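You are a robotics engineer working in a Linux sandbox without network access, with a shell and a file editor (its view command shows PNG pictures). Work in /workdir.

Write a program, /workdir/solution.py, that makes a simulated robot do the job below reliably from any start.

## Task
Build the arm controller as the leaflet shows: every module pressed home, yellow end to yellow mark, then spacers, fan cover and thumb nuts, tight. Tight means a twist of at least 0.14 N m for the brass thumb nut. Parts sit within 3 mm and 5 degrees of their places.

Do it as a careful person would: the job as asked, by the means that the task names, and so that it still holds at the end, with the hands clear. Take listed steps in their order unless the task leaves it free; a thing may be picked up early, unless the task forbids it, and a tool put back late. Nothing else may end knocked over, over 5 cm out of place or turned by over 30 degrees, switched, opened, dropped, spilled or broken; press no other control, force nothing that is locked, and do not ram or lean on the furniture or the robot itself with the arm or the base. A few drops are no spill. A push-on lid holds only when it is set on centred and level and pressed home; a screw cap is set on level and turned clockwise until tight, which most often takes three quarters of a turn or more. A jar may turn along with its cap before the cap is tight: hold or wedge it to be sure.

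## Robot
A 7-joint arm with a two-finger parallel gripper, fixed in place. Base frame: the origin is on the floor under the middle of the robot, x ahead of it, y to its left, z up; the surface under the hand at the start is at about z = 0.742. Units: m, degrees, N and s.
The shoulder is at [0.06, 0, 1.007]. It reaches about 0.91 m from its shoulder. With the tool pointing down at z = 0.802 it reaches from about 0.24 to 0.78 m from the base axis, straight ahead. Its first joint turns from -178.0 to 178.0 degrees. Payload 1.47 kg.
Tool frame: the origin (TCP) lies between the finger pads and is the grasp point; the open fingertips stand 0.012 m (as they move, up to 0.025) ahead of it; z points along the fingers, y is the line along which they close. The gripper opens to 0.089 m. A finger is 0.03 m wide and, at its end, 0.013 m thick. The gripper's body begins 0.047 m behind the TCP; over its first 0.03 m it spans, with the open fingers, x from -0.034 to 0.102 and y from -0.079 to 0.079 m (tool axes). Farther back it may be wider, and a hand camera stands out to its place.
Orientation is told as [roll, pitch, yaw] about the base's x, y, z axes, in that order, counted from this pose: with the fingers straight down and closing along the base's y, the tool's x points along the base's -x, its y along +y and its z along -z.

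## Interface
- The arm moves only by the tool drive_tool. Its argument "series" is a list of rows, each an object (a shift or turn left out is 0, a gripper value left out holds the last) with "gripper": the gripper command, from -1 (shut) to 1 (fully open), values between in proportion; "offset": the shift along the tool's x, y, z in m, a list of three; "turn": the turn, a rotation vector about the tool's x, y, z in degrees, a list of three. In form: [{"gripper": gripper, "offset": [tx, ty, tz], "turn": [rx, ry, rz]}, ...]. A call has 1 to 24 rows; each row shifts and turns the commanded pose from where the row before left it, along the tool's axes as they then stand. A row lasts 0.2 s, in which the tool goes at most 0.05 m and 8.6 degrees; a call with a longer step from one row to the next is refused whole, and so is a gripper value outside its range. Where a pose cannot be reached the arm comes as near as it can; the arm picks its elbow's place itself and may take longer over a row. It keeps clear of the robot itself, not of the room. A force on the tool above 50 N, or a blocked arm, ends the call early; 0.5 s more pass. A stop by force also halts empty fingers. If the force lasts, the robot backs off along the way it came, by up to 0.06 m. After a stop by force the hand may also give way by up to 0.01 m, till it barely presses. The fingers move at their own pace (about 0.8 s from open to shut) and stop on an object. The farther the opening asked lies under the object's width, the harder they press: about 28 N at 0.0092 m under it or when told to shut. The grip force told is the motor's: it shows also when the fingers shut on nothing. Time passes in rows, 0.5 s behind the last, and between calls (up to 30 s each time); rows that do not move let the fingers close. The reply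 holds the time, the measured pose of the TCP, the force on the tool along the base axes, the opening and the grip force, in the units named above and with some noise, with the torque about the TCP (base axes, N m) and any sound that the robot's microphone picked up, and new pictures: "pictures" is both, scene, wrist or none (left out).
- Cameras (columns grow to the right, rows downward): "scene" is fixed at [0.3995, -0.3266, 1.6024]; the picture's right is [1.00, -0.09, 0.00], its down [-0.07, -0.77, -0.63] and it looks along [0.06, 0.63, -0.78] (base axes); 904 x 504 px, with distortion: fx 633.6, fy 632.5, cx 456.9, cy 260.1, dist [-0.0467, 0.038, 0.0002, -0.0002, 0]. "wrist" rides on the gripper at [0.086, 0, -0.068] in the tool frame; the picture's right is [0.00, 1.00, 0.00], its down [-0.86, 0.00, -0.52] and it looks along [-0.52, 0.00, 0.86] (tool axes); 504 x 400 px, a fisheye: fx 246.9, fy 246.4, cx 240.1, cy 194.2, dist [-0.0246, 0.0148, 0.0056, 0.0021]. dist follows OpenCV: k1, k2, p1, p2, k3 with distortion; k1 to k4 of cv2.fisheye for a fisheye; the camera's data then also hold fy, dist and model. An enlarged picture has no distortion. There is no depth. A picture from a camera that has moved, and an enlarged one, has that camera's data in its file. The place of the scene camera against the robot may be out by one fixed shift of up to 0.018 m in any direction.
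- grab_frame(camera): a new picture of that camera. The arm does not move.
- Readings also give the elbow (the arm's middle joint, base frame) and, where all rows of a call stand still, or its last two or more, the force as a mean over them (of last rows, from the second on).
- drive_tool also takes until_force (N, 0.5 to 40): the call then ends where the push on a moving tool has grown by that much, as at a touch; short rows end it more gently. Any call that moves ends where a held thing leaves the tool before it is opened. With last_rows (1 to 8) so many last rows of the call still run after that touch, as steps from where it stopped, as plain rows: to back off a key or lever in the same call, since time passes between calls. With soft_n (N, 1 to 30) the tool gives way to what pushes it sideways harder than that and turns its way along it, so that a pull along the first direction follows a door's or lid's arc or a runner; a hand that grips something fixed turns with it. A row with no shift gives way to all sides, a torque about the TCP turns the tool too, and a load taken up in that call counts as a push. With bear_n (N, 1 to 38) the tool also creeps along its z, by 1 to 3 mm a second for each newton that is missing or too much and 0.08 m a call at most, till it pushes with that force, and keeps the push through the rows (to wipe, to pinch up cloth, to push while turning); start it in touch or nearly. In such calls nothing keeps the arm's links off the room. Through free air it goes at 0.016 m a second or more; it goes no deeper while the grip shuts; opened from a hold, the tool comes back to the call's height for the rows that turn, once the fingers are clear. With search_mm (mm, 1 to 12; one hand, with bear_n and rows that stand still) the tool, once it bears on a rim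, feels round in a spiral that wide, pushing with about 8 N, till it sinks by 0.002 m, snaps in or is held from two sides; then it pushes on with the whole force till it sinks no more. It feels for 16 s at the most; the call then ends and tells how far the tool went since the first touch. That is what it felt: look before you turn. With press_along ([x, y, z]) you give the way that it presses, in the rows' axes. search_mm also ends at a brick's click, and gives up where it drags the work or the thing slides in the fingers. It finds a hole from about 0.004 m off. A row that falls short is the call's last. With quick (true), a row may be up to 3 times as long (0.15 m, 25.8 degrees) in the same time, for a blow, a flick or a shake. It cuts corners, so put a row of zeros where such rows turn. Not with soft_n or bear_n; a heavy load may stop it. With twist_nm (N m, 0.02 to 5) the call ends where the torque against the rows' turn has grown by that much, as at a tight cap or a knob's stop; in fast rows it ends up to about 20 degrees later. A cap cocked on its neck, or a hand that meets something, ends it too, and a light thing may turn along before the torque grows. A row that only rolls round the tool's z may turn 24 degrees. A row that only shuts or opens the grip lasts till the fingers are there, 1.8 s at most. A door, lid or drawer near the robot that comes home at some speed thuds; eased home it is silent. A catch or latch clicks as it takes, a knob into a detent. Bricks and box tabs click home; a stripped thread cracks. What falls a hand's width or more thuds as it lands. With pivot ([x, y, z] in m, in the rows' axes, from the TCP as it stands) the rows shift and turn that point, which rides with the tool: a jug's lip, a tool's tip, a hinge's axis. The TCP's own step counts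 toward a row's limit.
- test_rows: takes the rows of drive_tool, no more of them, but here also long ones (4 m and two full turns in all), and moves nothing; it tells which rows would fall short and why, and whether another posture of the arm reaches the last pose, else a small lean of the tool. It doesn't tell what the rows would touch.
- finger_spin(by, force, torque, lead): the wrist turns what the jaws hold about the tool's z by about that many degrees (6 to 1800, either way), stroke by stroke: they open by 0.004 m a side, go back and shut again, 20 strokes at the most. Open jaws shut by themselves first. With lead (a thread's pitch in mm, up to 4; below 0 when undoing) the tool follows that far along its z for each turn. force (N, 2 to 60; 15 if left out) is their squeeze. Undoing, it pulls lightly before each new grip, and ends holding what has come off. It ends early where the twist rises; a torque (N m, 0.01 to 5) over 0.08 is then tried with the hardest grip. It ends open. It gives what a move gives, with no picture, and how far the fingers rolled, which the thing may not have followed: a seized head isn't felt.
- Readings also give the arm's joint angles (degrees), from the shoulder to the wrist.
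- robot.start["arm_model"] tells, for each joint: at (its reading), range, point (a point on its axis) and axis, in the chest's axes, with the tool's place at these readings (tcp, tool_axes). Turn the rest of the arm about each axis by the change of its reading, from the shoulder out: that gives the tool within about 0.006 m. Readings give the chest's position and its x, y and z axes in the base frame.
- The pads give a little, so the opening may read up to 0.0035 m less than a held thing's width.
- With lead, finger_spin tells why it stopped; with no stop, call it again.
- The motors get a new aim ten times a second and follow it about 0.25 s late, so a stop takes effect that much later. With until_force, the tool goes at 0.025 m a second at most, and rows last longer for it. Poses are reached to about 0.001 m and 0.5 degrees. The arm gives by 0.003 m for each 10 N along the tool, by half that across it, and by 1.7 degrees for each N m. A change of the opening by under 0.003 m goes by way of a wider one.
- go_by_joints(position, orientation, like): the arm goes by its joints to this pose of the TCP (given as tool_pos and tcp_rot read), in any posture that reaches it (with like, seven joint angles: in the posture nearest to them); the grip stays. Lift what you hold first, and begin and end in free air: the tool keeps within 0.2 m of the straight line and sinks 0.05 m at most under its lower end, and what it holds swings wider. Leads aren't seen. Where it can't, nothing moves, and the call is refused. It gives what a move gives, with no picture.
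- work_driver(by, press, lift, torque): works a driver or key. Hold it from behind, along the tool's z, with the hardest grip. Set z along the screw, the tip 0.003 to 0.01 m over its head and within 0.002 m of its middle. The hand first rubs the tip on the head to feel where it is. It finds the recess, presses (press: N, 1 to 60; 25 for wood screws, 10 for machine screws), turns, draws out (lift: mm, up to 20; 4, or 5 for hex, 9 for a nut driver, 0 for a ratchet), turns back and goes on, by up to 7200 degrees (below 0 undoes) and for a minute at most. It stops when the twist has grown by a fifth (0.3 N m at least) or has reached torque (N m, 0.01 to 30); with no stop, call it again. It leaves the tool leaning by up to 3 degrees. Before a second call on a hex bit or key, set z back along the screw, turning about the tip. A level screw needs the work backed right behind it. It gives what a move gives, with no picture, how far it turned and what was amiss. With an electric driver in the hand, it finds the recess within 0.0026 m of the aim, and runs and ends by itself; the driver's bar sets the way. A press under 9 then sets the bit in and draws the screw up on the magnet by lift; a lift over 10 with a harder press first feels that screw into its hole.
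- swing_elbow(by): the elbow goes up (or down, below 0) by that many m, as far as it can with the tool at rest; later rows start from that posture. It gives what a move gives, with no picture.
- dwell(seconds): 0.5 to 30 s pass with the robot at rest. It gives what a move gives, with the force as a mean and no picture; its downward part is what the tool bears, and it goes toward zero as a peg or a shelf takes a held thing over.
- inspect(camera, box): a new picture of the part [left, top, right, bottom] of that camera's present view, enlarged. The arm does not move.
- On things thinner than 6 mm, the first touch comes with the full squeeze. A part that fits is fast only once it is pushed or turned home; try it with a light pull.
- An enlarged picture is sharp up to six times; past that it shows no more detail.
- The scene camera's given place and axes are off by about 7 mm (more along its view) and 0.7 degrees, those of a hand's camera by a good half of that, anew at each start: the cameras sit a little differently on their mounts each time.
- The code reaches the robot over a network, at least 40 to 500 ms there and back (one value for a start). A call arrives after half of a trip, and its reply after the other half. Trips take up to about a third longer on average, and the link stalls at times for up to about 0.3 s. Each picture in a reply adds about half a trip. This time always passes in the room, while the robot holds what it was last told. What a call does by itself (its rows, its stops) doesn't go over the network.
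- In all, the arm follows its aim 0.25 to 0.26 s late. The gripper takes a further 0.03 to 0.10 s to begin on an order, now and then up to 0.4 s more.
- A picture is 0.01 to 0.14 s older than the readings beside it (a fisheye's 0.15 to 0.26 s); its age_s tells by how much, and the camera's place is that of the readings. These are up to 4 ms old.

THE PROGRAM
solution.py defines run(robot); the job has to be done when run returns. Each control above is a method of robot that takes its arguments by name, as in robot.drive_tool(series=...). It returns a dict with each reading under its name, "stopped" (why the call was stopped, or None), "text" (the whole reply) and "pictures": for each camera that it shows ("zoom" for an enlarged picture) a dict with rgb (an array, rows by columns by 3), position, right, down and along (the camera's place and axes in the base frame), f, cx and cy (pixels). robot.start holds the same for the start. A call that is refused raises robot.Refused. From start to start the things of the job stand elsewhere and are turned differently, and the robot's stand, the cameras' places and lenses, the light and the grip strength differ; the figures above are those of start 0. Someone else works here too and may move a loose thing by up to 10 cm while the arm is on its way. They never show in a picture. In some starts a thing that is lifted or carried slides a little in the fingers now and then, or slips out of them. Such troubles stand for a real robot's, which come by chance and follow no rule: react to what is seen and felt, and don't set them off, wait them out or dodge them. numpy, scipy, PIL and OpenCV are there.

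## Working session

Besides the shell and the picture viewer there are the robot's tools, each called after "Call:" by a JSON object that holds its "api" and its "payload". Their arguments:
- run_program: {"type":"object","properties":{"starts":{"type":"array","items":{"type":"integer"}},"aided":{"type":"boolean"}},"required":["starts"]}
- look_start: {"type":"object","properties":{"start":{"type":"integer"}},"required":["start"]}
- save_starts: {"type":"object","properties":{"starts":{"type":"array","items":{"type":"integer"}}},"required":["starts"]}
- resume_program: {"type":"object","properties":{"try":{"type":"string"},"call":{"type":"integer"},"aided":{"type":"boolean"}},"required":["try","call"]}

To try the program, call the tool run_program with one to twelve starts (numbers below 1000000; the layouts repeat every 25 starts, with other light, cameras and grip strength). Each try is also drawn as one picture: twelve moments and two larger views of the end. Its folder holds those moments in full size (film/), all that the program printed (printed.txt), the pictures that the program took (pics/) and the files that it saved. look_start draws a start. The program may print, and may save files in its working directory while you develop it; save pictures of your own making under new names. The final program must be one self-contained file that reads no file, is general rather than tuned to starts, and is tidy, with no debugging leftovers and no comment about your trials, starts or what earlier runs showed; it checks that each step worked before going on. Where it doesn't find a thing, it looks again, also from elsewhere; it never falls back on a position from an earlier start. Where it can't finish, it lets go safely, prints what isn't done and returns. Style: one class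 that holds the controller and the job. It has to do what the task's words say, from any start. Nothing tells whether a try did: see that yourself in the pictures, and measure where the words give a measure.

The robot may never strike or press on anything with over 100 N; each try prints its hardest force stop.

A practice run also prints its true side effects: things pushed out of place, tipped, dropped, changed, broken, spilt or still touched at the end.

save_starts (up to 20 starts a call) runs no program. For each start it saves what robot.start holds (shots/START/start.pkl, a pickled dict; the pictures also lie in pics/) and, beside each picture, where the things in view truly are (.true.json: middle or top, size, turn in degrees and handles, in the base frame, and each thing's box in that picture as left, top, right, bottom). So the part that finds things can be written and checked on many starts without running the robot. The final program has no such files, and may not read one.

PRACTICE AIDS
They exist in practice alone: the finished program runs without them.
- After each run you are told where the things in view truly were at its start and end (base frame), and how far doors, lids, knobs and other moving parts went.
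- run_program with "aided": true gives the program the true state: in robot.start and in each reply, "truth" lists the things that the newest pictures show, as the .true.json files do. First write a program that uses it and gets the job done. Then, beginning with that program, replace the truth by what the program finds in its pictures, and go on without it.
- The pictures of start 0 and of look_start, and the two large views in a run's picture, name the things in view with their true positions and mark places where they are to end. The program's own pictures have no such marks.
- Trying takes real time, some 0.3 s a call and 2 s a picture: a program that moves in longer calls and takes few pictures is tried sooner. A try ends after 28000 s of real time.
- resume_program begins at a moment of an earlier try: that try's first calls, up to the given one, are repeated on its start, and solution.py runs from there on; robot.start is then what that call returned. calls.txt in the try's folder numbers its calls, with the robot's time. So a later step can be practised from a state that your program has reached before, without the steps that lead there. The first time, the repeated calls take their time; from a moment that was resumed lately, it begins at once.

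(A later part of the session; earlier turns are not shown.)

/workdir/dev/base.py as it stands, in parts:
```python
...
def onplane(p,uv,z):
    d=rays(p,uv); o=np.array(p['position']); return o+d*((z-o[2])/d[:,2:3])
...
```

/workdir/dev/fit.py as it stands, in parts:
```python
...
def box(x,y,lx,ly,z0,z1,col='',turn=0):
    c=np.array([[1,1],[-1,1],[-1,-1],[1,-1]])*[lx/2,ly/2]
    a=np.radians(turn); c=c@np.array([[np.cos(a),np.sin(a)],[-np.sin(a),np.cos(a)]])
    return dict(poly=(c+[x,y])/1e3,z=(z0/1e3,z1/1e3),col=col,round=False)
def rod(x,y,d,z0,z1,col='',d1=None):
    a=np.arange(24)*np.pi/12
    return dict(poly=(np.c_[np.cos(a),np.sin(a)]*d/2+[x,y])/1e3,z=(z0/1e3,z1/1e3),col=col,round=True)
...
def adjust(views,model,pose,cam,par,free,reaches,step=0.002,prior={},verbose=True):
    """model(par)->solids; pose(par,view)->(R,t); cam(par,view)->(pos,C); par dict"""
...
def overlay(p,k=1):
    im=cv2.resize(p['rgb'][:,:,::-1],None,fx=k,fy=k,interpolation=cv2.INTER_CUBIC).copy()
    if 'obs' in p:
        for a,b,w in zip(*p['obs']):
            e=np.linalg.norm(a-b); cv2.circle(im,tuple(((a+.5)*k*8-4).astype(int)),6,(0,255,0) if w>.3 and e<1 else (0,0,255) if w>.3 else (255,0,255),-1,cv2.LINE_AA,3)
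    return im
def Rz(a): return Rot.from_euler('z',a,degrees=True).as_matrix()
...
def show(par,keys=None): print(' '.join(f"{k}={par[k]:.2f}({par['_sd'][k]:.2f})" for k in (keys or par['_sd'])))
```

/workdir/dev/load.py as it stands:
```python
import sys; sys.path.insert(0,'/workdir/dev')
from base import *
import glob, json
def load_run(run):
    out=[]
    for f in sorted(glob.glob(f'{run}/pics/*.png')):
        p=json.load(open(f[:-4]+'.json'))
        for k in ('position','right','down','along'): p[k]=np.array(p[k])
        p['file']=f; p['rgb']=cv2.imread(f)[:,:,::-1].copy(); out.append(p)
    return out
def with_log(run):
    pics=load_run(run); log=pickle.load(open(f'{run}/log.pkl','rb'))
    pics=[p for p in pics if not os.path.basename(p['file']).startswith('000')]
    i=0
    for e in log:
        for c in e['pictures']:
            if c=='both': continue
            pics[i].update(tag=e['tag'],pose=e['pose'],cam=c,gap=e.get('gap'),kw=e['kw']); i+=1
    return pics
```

View /workdir/tmp/a.png

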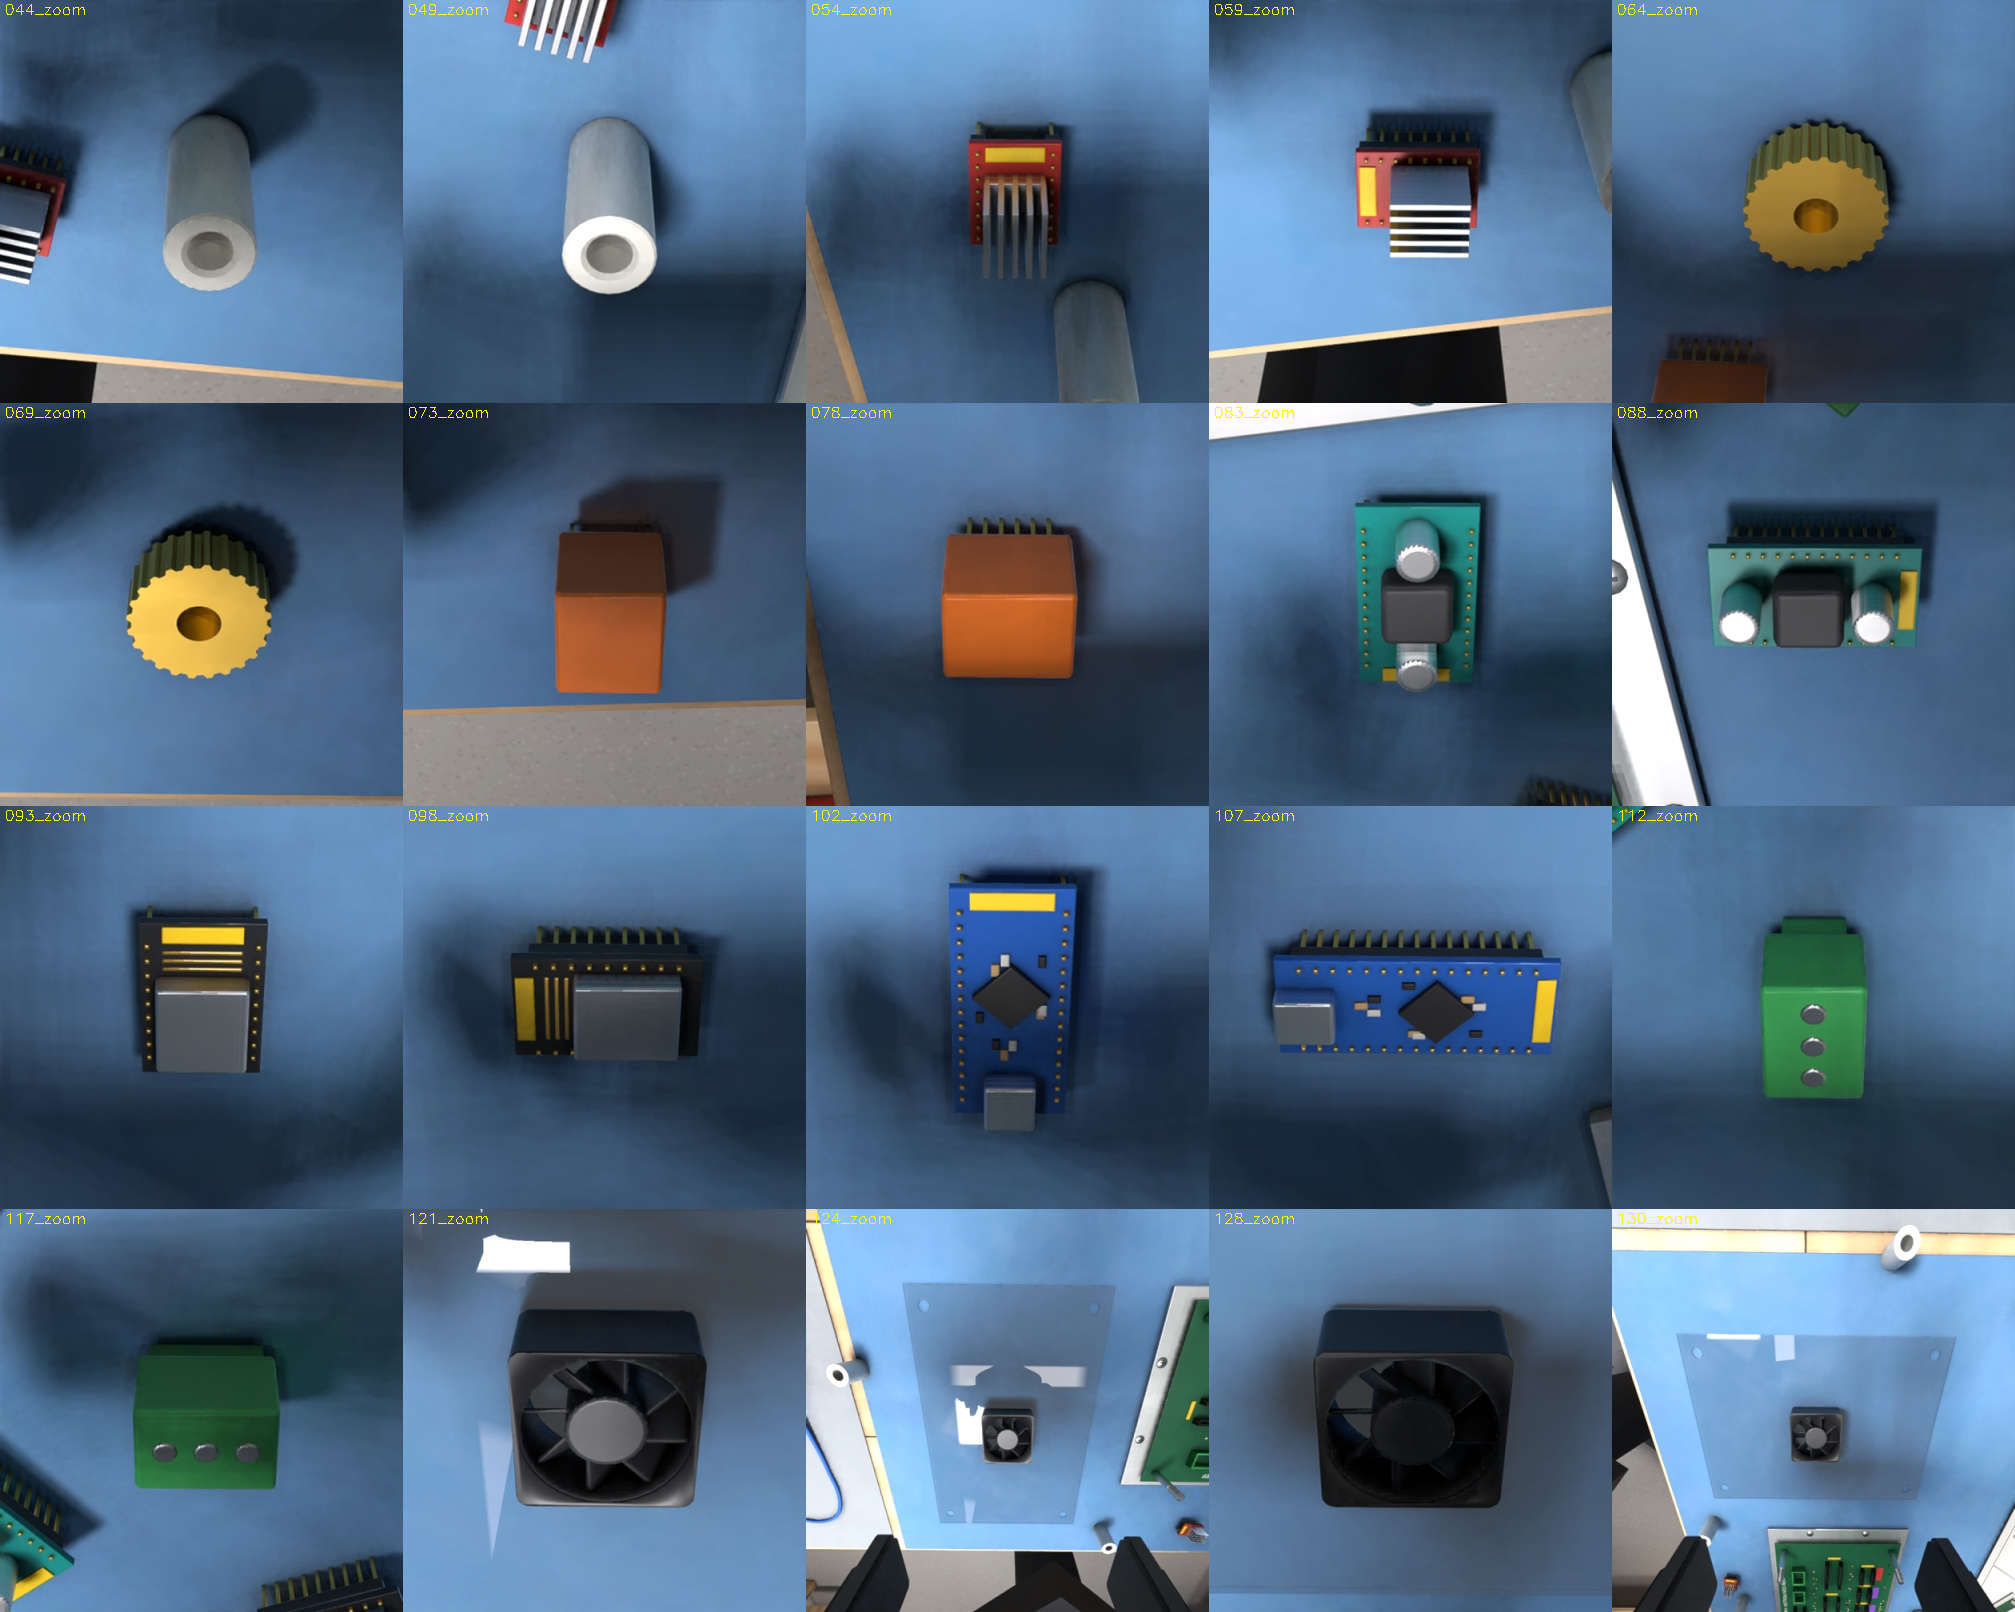

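View /workdir/tmp/b.png

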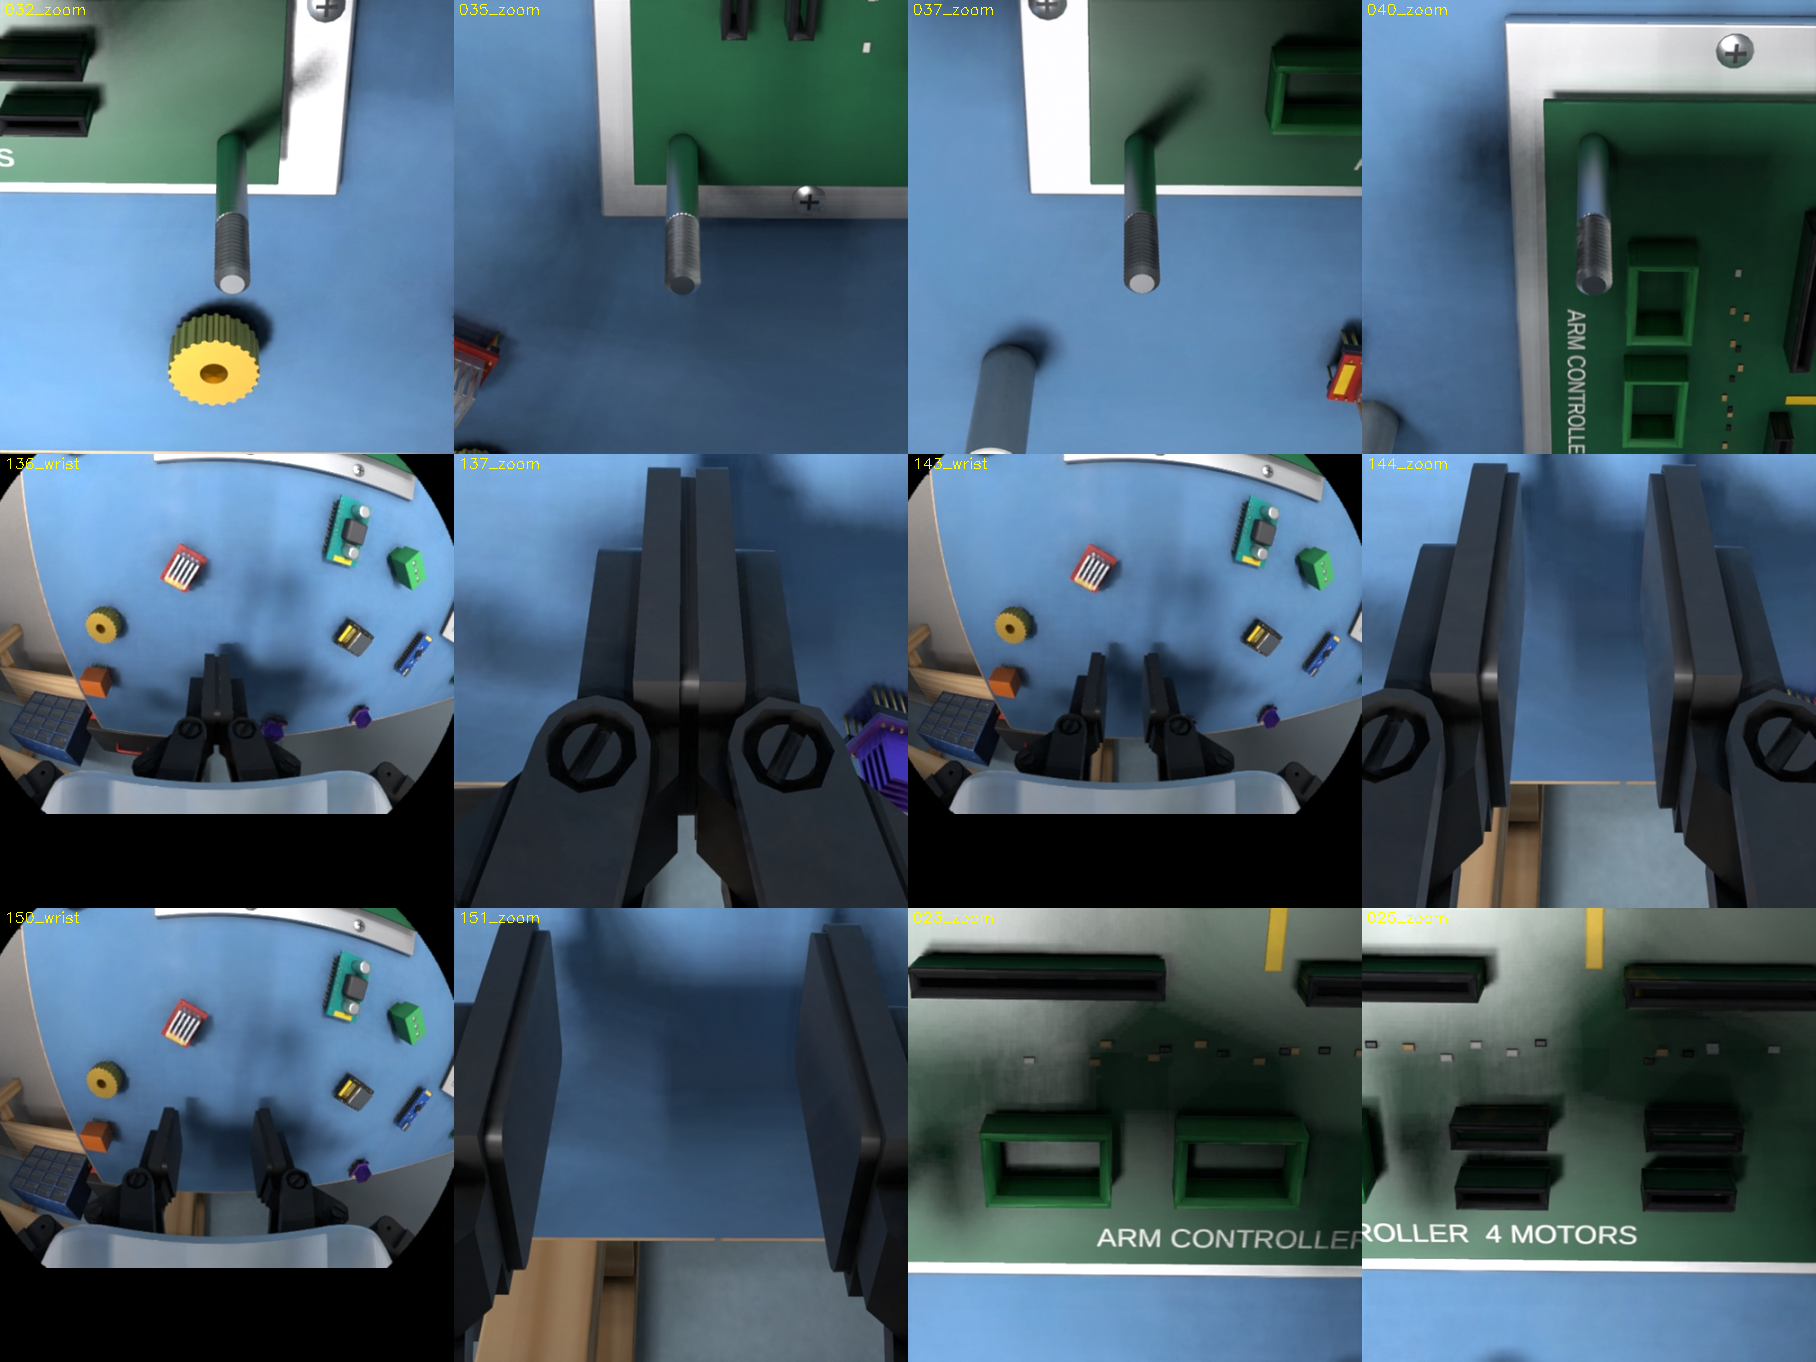

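```bash
cd /workdir && cat > dev/board2.py <<'EOF'
from fit import *
P=[p for r in ('004','005') for p in with_log(f'/workdir/runs/{r}_start1') if p['cam']=='zoom' and p['tag'][:4] in('boar','stud')]
par=pickle.load(open('/workdir/tmp/par1.pkl','rb'))
par.update(sh=7,sw=3.8,dr=6.35,dl=21,du0=0,dv2=36, u1=-53,l1=41,r1=7.6,u2=2.5,l2=26,r2=7.8,u3=55,l3=33,r3=8,mv2=-3,
  fv=-43,g1=-54,g2=-18,gl=23,gw=15,gh=8,rl1=18,rl2=52,rl=16,rr=5,rv=-43,su=88,sv=58,sz=48,sd=6,al=216,aw=146,az=-7)
def model(q,p=None):
    S=[dict(box(0,0,q['bl'],q['bw'],-1.6,0),edges='top'),dict(box(0,0,q['al'],q['aw'],q['az']-3,q['az']),edges='top')]
    for k in range(4):
        u=(k-1.5)*q['pu']
        S+=[box(u,q['pv'],q['pl'],q['pw'],0,0.05),box(u-q['dyu'],q['dv'],q['yw'],q['yl'],0,0.05)]
        S+=[box(u+q['du0'],q['dv2']+s*q['dr'],q['dl'],q['sw'],0,q['sh']) for s in(-1,1)]
    for k in '123':
        S+=[box(q['m'+k],q['mv'],q['yw'],q['yl'],0,0.05)]
        S+=[box(q['u'+k],q['mv2']+s*q['r'+k],q['l'+k],q['sw'],0,q['sh']) for s in(-1,1)]
    for k in '12':
        S+=[box(q['g'+k],q['fv'],q['gl'],q['gw'],0,q['gh'])]
        S+=[box(q['rl'+k],q['rv']+s*q['rr'],q['rl'],q['sw'],0,q['sh']) for s in(-1,1)]
    S+=[dict(rod(a*q['su'],b*q['sv'],q['sd'],0,q['sz'])) for a in(-1,1) for b in(-1,1)]
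    return S
pose=lambda q,p:(Rz(q['yaw']),np.array([q['X'],q['Y'],q['Z']])/1e3)
if __name__=='__main__':
    import board1
    g=['X','Y','Z','yaw','tx','ty','tz','rx','ry','rz']
    pr={k:(0,3) for k in('tx','ty','tz')}; pr.update({k:(0,.3) for k in('rx','ry','rz')})
    k1=[k for k in board1.par if k not in('_sd','df')]
    par=adjust(P,board1.model,pose,cam_fixed,par,k1,[8,6,4,3,2,2],prior=pr); show(par)
    par=adjust(P,model,pose,cam_fixed,par,[k for k in par if k not in k1+['_sd','df']],[14,12,10,8,8,6,6,4,4],prior=pr,verbose=False); show(par)
    par=adjust(P,model,pose,cam_fixed,par,[k for k in par if k not in('_sd','df')],[4,3,2,2],prior=pr); show(par)
    L=[overlay(P[i]) for i in (2,5,9,10,12,13,18,19,21,22,23,24)]
    cv2.imwrite('/workdir/tmp/a.png',np.vstack([np.hstack(L[:4]),np.hstack(L[4:8]),np.hstack(L[8:12])]))
    pickle.dump(par,open('/workdir/tmp/par2.pkl','wb'))
    p2=adjust(P,model,pose,cam_fixed,par,g+['df'],[2,2],prior=pr); show(p2)
    for p in P:
        if p['tag']=='board':
            q=adjust([p],model,pose,cam_fixed,par,['X','Y','Z','yaw'],[3,2,2],verbose=False); print(p['file'][-25:],p['pose'],np.round([q[k]-par[k] for k in ('X','Y','Z','yaw')],2))
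EOF
cd dev && time python3 board2.py
```

```text
reach 8 n 8395 wsum 8324 med 0.32 inl 0.90
reach 6 n 8392 wsum 8297 med 0.31 inl 0.90
reach 4 n 8392 wsum 8278 med 0.30 inl 0.90
reach 3 n 8393 wsum 8221 med 0.29 inl 0.90
reach 2 n 8392 wsum 8173 med 0.27 inl 0.89
reach 2 n 8392 wsum 8166 med 0.27 inl 0.89
tx=-1.39(0.07) ty=0.88(0.07) tz=1.24(0.07) rx=0.33(0.02) ry=-0.43(0.02) rz=0.49(0.02) X=443.57(0.01) Y=289.34(0.01) Z=752.85(0.07) yaw=-44.96(0.02) bl=195.57(0.05) bw=135.64(0.04) pu=34.09(0.02) pv=50.53(0.03) pl=20.33(0.08) pw=7.16(0.04) yw=2.95(0.03) yl=14.23(0.08) dv=36.04(0.06) dyu=13.27(0.03) m1=-76.44(0.04) m2=-14.24(0.03) m3=34.46(0.04) mv=-3.03(0.05)
sh=8.13(0.02) sw=4.45(0.01) dr=6.37(0.01) dl=21.68(0.03) du0=0.04(0.01) dv2=36.05(0.01) u1=-52.00(0.02) l1=39.69(0.05) r1=7.62(0.01) u2=3.06(0.02) l2=25.43(0.05) r2=8.26(0.01) u3=55.01(0.04) l3=31.29(0.07) r3=8.94(0.01) mv2=-3.01(0.01) fv=-43.04(0.02) g1=-51.95(0.02) g2=-17.97(0.02) gl=22.50(0.03) gw=14.71(0.03) gh=8.44(0.04) rl1=17.98(0.02) rl2=52.07(0.02) rl=16.36(0.03) rr=6.01(0.01) rv=-43.10(0.01) su=88.07(0.01) sv=58.07(0.01) sz=41.32(0.03) sd=5.84(0.02) al=222.25(0.03) aw=150.43(0.03) az=-6.66(0.03)
reach 4 n 36743 wsum 36301 med 0.35 inl 0.84
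reach 3 n 36782 wsum 36079 med 0.35 inl 0.85
reach 2 n 36787 wsum 35549 med 0.34 inl 0.85
reach 2 n 36797 wsum 35550 med 0.33 inl 0.85
tx=-1.49(0.02) ty=0.82(0.03) tz=1.50(0.04) rx=0.31(0.01) ry=-0.45(0.01) rz=0.46(0.01) X=443.55(0.01) Y=289.29(0.01) Z=752.74(0.04) yaw=-44.95(0.01) bl=195.47(0.04) bw=135.50(0.03) pu=34.02(0.01) pv=50.53(0.02) pl=20.28(0.07) pw=7.15(0.04) yw=2.94(0.03) yl=14.21(0.08) dv=36.04(0.06) dyu=13.30(0.02) m1=-76.39(0.03) m2=-14.25(0.03) m3=34.40(0.03) mv=-3.00(0.05) sh=8.02(0.03) sw=4.43(0.01) dr=6.36(0.01) dl=21.65(0.03) du0=0.00(0.02) dv2=36.04(0.01) u1=-52.00(0.03) l1=39.68(0.06) r1=7.62(0.01) u2=3.00(0.03) l2=25.41(0.06) r2=8.27(0.01) u3=54.96(0.05) l3=31.31(0.09) r3=8.93(0.01) mv2=-2.98(0.01) fv=-42.97(0.02) g1=-51.95(0.02) g2=-18.01(0.03) gl=22.47(0.03) gw=14.69(0.03) gh=8.31(0.05) rl1=17.92(0.03) rl2=51.97(0.03) rl=16.29(0.04) rr=6.00(0.01) rv=-43.05(0.02) su=88.02(0.02) sv=58.05(0.02) sz=41.20(0.05) sd=5.85(0.02) al=222.33(0.05) aw=150.47(0.04) az=-6.94(0.04)
reach 2 n 36796 wsum 35548 med 0.33 inl 0.85
reach 2 n 36792 wsum 35542 med 0.33 inl 0.85
X=443.55(0.01) Y=289.29(0.01) Z=752.75(0.04) yaw=-44.95(0.01) tx=-1.49(0.02) ty=0.82(0.03) tz=1.54(0.05) rx=0.31(0.01) ry=-0.45(0.01) rz=0.46(0.01) df=-0.28(0.33)
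_start1/pics/002_zoom.png ([0.4606, 0.2799, 0.9118], [0.0, 0.0, 0.0]) [-0.01 -0.07  0.04 -0.02]
_start1/pics/004_zoom.png ([0.4844, 0.2809, 0.842], [0.0, 0.0, 0.0]) [ 0.05 -0.05  0.1  -0.01]
_start1/pics/007_zoom.png ([0.4757, 0.2591, 0.8422], [0.1, 0.1, -45.1]) [ 0.03  0.03 -0.12  0.02]
_start1/pics/012_zoom.png ([0.4536, 0.2499, 0.8427], [0.2, 0.2, -90.1]) [-0.02  0.02 -0.1  -0.02]
_start1/pics/015_zoom.png ([0.4315, 0.2589, 0.8424], [0.2, 0.2, -134.9]) [-0.2  -0.13 -0.06  0.01]
_start1/pics/017_zoom.png ([0.4337, 0.2767, 0.8723], [0.0, 0.2, -170.0]) [-0.03  0.01 -0.08  0.01]
_start1/pics/002_zoom.png ([0.4524, 0.2809, 0.8923], [0.1, -0.2, -45.0]) [0.76 0.01 0.15 0.04]
_start1/pics/004_zoom.png ([0.4429, 0.2907, 0.8429], [0.1, -0.3, -44.9]) [ 0.23  0.16  0.22 -0.  ]
_start1/pics/007_zoom.png ([0.4993, 0.2355, 0.8243], [0.0, -0.1, -45.0]) [ 0.32 -0.3   0.11 -0.07]
_start1/pics/009_zoom.png ([0.4924, 0.3133, 0.8622], [-25.0, 0.0, -45.1]) [-0.23  0.1   0.27  0.05]
_start1/pics/011_zoom.png ([0.4337, 0.2551, 0.8688], [15.0, 0.0, -45.2]) [-0.32 -0.27 -0.07 -0.06]
_start1/pics/014_zoom.png ([0.4193, 0.3141, 0.8702], [0.3, -25.1, -45.3]) [-0.08 -0.05 -0.33  0.02]
_start1/pics/016_zoom.png ([0.4852, 0.2488, 0.8608], [-0.2, 19.9, -44.9]) [-0.11  0.2  -0.43 -0.06]
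_start1/pics/019_zoom.png ([0.3789, 0.3097, 0.8365], [0.0, 0.3, -135.0]) [0.06 0.   0.1  0.04]
_start1/pics/021_zoom.png ([0.4652, 0.2246, 0.8364], [0.0, 0.3, -135.0]) [-0.17  0.25  0.1  -0.  ]
_start1/pics/023_zoom.png ([0.3737, 0.2696, 0.8213], [0.0, 0.0, -135.0]) [ 0.02  0.08  0.63 -0.08]
_start1/pics/025_zoom.png ([0.4248, 0.2208, 0.8218], [-0.1, 0.0, -135.0]) [ 0.11  0.05  0.46 -0.06]
_start1/pics/028_zoom.png ([0.4307, 0.3023, 0.8731], [0.1, 0.1, 134.9]) [ 0.08 -0.05  0.05  0.06]
_start1/pics/030_zoom.png ([0.3906, 0.2868, 0.8266], [0.1, 0.1, 135.0]) [-0.01 -0.08  0.09  0.03]
real	0m25.123s
user	0m27.566s
sys	0m0.248s
```

View /workdir/tmp/a.png

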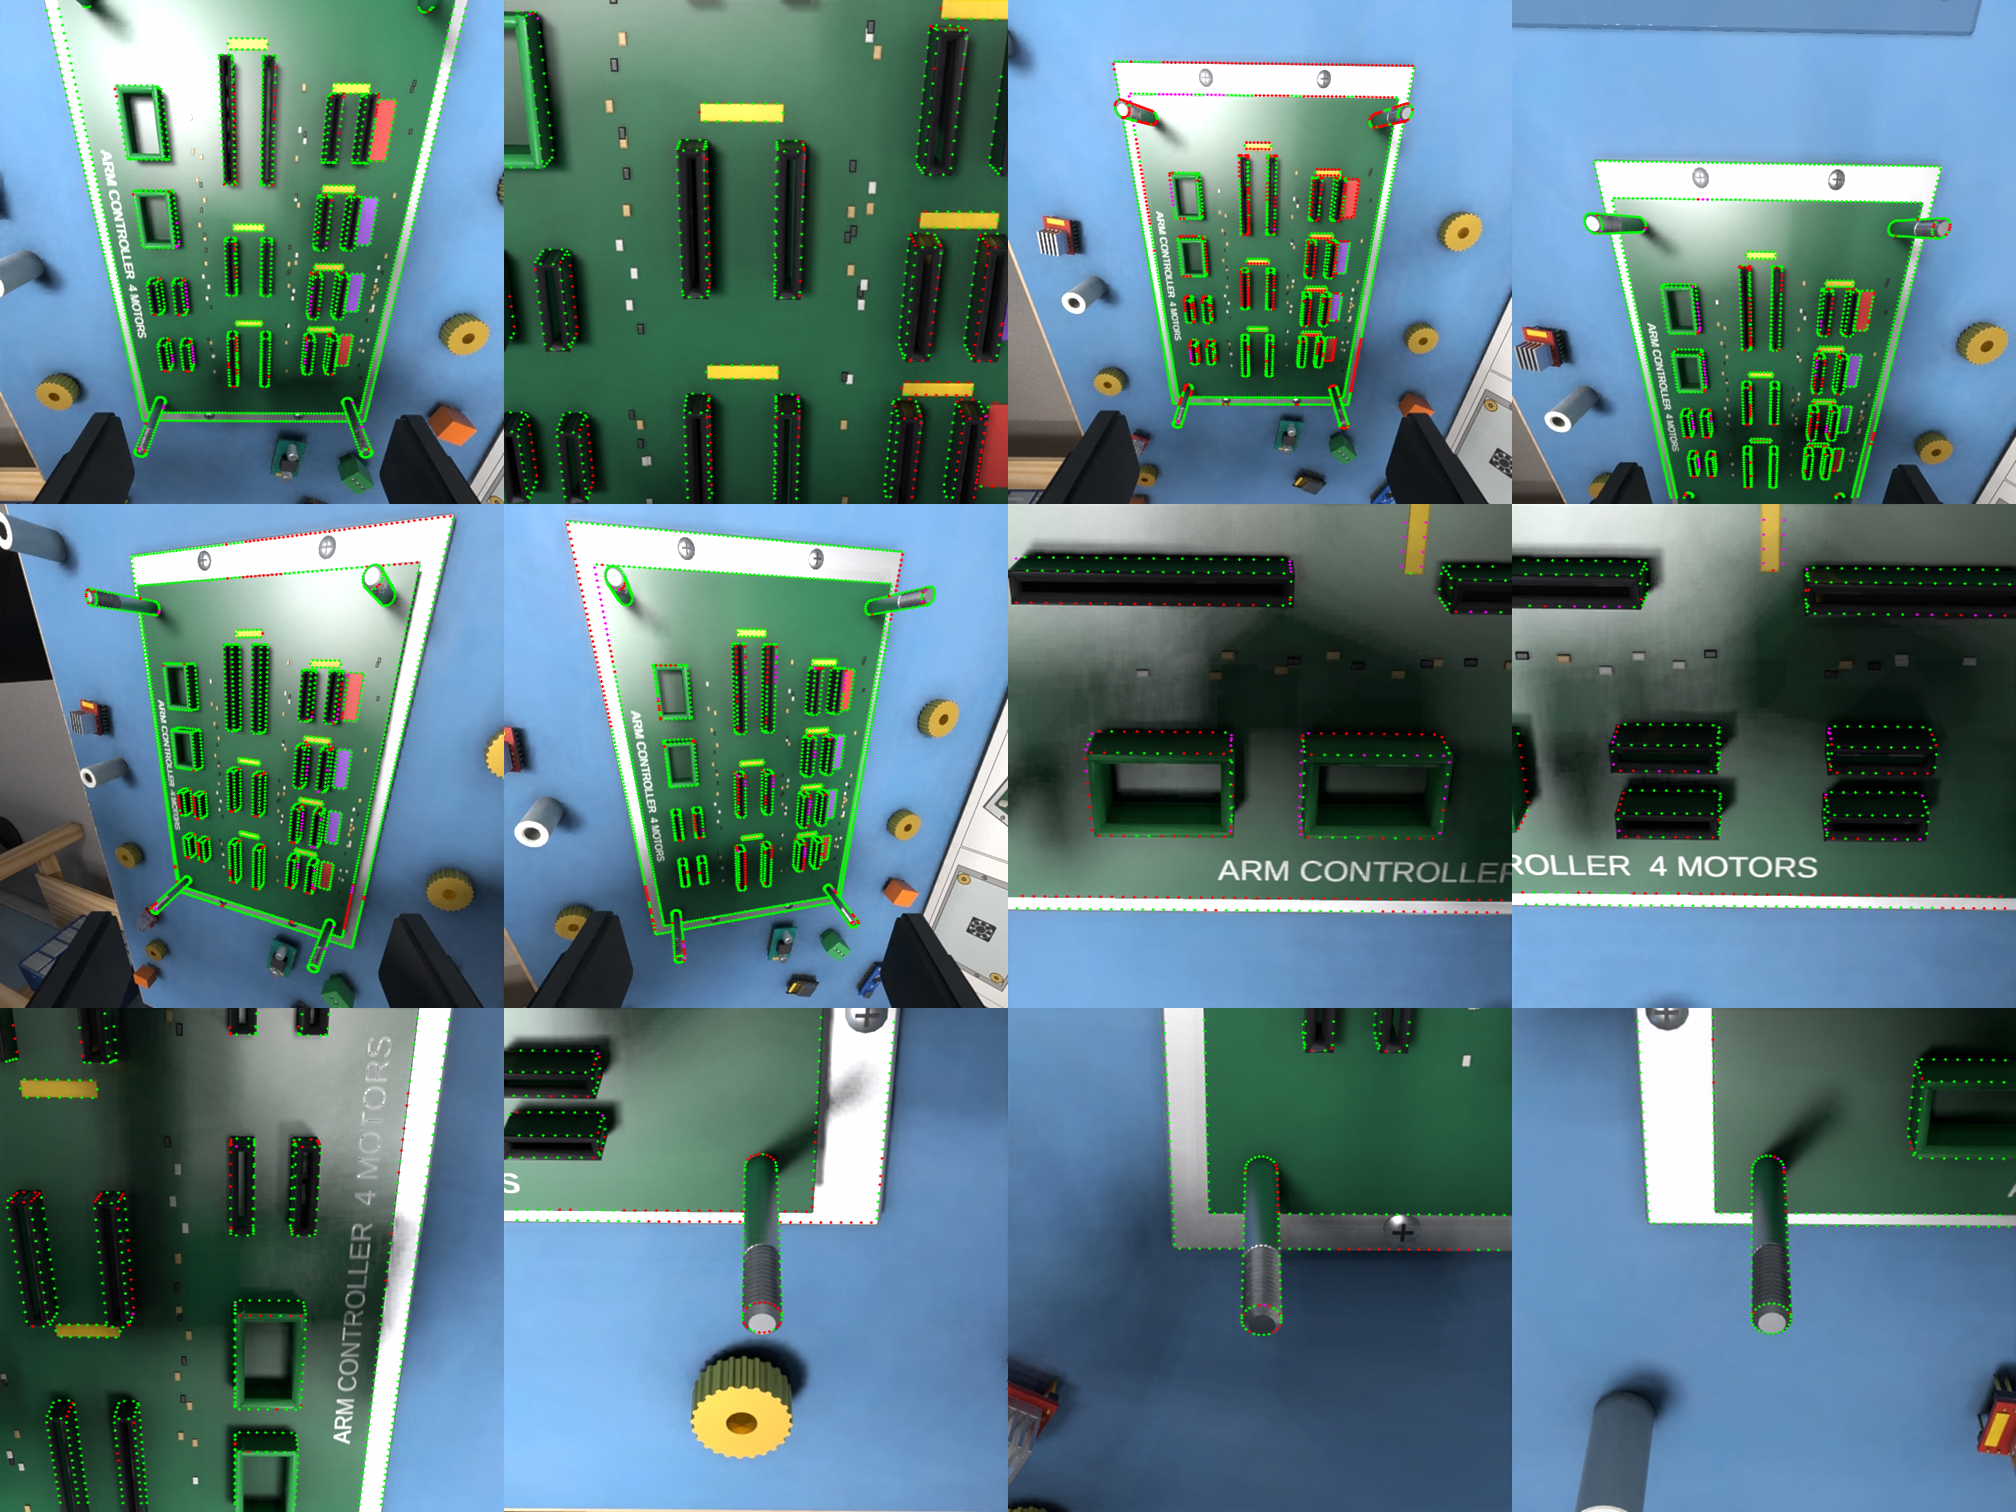

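```bash
cd /workdir && cat > dev/parts1.py <<'EOF'
from fit import *
A=[p for r in ('004','005') for p in with_log(f'/workdir/runs/{r}_start1') if p['cam']=='zoom']
cal=pickle.load(open('/workdir/tmp/par2.pkl','rb')); cal={k:cal[k] for k in ('tx','ty','tz','rx','ry','rz')}
def pcb(q): return [box(0,0,q['L'],q['W'],q['zp']-1.6,q['zp']),box(q['yx'],0,q['yl'],q['yw'],q['zp'],q['zp']+.05)]
M={
 'red driver':(lambda q,p=None:pcb(q)+[box(q['hx'],k*q['fp'],q['hl'],q['fw'],q['zp']+1,q['H']) for k in(-2,-1,0,1,2)],dict(L=20.5,W=15.5,zp=10.1,yx=-8.2,yl=2.8,yw=10,hx=2,hl=12.5,fp=2.3,fw=1,H=22),(334,220,-54),[2,3]),
 'teal':(lambda q,p=None:pcb(q)+[box(q['cx'],0,q['cl'],q['cl'],q['zp'],q['ch']),rod(q['r1'],0,q['rd'],q['zp'],q['H']),rod(q['r2'],0,q['rd'],q['zp'],q['H'])],dict(L=36,W=20,zp=10.1,yx=-16,yl=2.8,yw=11,cx=1,cl=11.5,ch=16,r1=-9.5,r2=11.5,rd=6.3,H=19),(562,205,127),None),
 'black':(lambda q,p=None:pcb(q)+[box(q['cx'],0,q['cl'],q['cw'],q['zp'],q['H'])],dict(L=29,W=19,zp=10.1,yx=-12.5,yl=2.8,yw=12,cx=3.5,cl=16,cw=14,H=13.5),(627,175,19),None),
 'blue':(lambda q,p=None:pcb(q)+[box(q['cx'],0,q['cl'],q['cw'],q['zp'],q['H']),box(q['dx'],0,q['dl'],q['dl'],q['zp'],q['dh'],turn=45)],dict(L=43,W=18,zp=10.1,yx=-19.5,yl=2.8,yw=12,cx=17,cl=9,cw=7.5,H=14,dx=-2,dl=8,dh=11),(699,220,-65),None),
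 'orange':(lambda q,p=None:[box(0,0,q['L'],q['W'],q['zp'],q['H'])],dict(L=19,W=15.5,zp=6,H=21.5),(525,21,42),[1,2]),
 'green':(lambda q,p=None:[box(0,0,q['L'],q['W'],q['zp'],q['H']),box(0,0,q['l'],q['w'],0,q['zp'])]+[rod(k*q['sp'],0,q['sd'],q['H'],q['H']+.25) for k in(-1,0,1)],dict(L=21,W=15,zp=7,H=20.5,l=17.5,w=10,sp=6,sd=3.6),(605,232,177),None),
 'white':(lambda q,p=None:[rod(0,0,q['D'],0,q['H']),rod(0,0,q['d'],q['H'],q['H']+.02)],dict(D=13.5,H=32,d=7),(366,202,0),None),
 'nut':(lambda q,p=None:[rod(0,0,q['D'],0,q['H']),rod(0,0,q['d'],q['H'],q['H']+.02)],dict(D=22,H=12,d=6.5),None,None),
 'clear':(lambda q,p=None:[box(0,0,q['L'],q['L'],3,q['H']),dict(box(0,0,q['pl'],q['pw'],0,q['pt']),ghost=1,edges='top')]+[rod(a*q['hu'],b*q['hv'],q['hd'],q['pt'],q['pt']+.02) for a in(-1,1) for b in(-1,1)],dict(L=40,H=23,pl=200,pw=140,pt=3,hu=88,hv=58,hd=7.5),(271,426,45),None),
}
pose=lambda q,p:(Rz(q['yaw']),np.array([q['X'],q['Y'],742.1])/1e3)
L=[]
for nm,(model,d,x0,sel) in M.items():
    V=[p for p in A if p['tag'].startswith(nm) or (nm=='clear' and p['tag']=='cover')]
    if nm=='red driver' or nm=='orange': V=V[1:]
    if x0 is None:
        p=V[0]; x0=list(onplane(p,[[267,270]],0.754)[0][:2]*1e3)+[0]
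    par=dict(cal,X=x0[0],Y=x0[1],yaw=x0[2],**d); g=['X','Y']+(['yaw'] if nm not in('white','nut') else [])
    pr={k:(v,1.5) for k,v in d.items()}
    par=adjust(V,model,pose,cam_fixed,par,g,[16,12,8],step=0.0008,verbose=False)
    par=adjust(V,model,pose,cam_fixed,par,g+list(d),[10,8,8,6,6,4,3,2],step=0.0008,verbose=False,prior=pr); print(nm); show(par)
    L+=[overlay(p)[80:430,80:430] if nm!='clear' else cv2.resize(overlay(p),(350,350)) for p in V]
while len(L)%6: L.append(L[0]*0)
cv2.imwrite('/workdir/tmp/a.png',np.vstack([np.hstack(L[i:i+6]) for i in range(0,len(L),6)]))
EOF
cd dev && time python3 parts1.py
```

```text
red driver
X=334.33(0.02) Y=220.40(0.02) yaw=-54.00(0.06) L=20.99(0.05) W=15.57(0.03) zp=10.21(0.04) yx=-8.53(0.04) yl=2.76(0.05) yw=10.04(0.11) hx=2.00(0.03) hl=12.97(0.03) fp=2.35(0.01) fw=1.04(0.01) H=22.07(0.02)
teal
X=561.78(0.01) Y=205.83(0.02) yaw=127.40(0.04) L=35.85(0.03) W=20.51(0.02) zp=9.79(0.03) yx=-16.01(0.03) yl=2.85(0.05) yw=12.20(0.10) cx=0.90(0.03) cl=11.69(0.03) ch=15.91(0.05) r1=-9.71(0.04) r2=12.62(0.03) rd=7.03(0.02) H=18.75(0.06)
black
X=626.14(0.02) Y=175.59(0.01) yaw=18.94(0.06) L=28.42(0.04) W=19.12(0.03) zp=9.93(0.03) yx=-12.32(0.03) yl=3.28(0.04) yw=12.07(0.08) cx=3.17(0.03) cl=15.34(0.04) cw=14.04(0.03) H=13.68(0.05)
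blue
X=698.20(0.01) Y=220.92(0.02) yaw=-65.12(0.04) L=42.82(0.04) W=18.00(0.02) zp=9.50(0.02) yx=-19.65(0.03) yl=2.86(0.04) yw=12.07(0.10) cx=16.92(0.03) cl=8.86(0.04) cw=7.68(0.04) H=13.14(0.05) dx=-2.75(0.03) dl=8.34(0.03) dh=10.22(0.05)
orange
X=524.45(0.02) Y=21.54(0.02) yaw=41.76(0.12) L=18.79(0.03) W=15.35(0.03) zp=5.02(0.06) H=21.70(0.04)
green
X=604.67(0.02) Y=232.25(0.01) yaw=177.06(0.08) L=20.67(0.03) W=14.72(0.03) zp=6.77(0.05) H=20.56(0.03) l=17.18(0.08) w=10.07(0.07) sp=5.99(0.02) sd=3.72(0.02)
white
X=366.10(0.02) Y=202.61(0.02) D=13.96(0.02) H=31.84(0.04) d=6.63(0.09)
nut
X=505.20(0.03) Y=67.97(0.04) D=22.29(0.05) H=13.57(0.08) d=6.42(0.13)
clear
X=270.21(0.02) Y=426.92(0.02) yaw=45.02(0.02) L=39.47(0.03) H=22.91(0.04) pl=199.32(0.07) pw=139.98(0.07) pt=2.80(0.06) hu=87.09(0.10) hv=57.78(0.11) hd=5.99(0.14)
real	0m2.845s
user	0m2.636s
sys	0m0.240s
```

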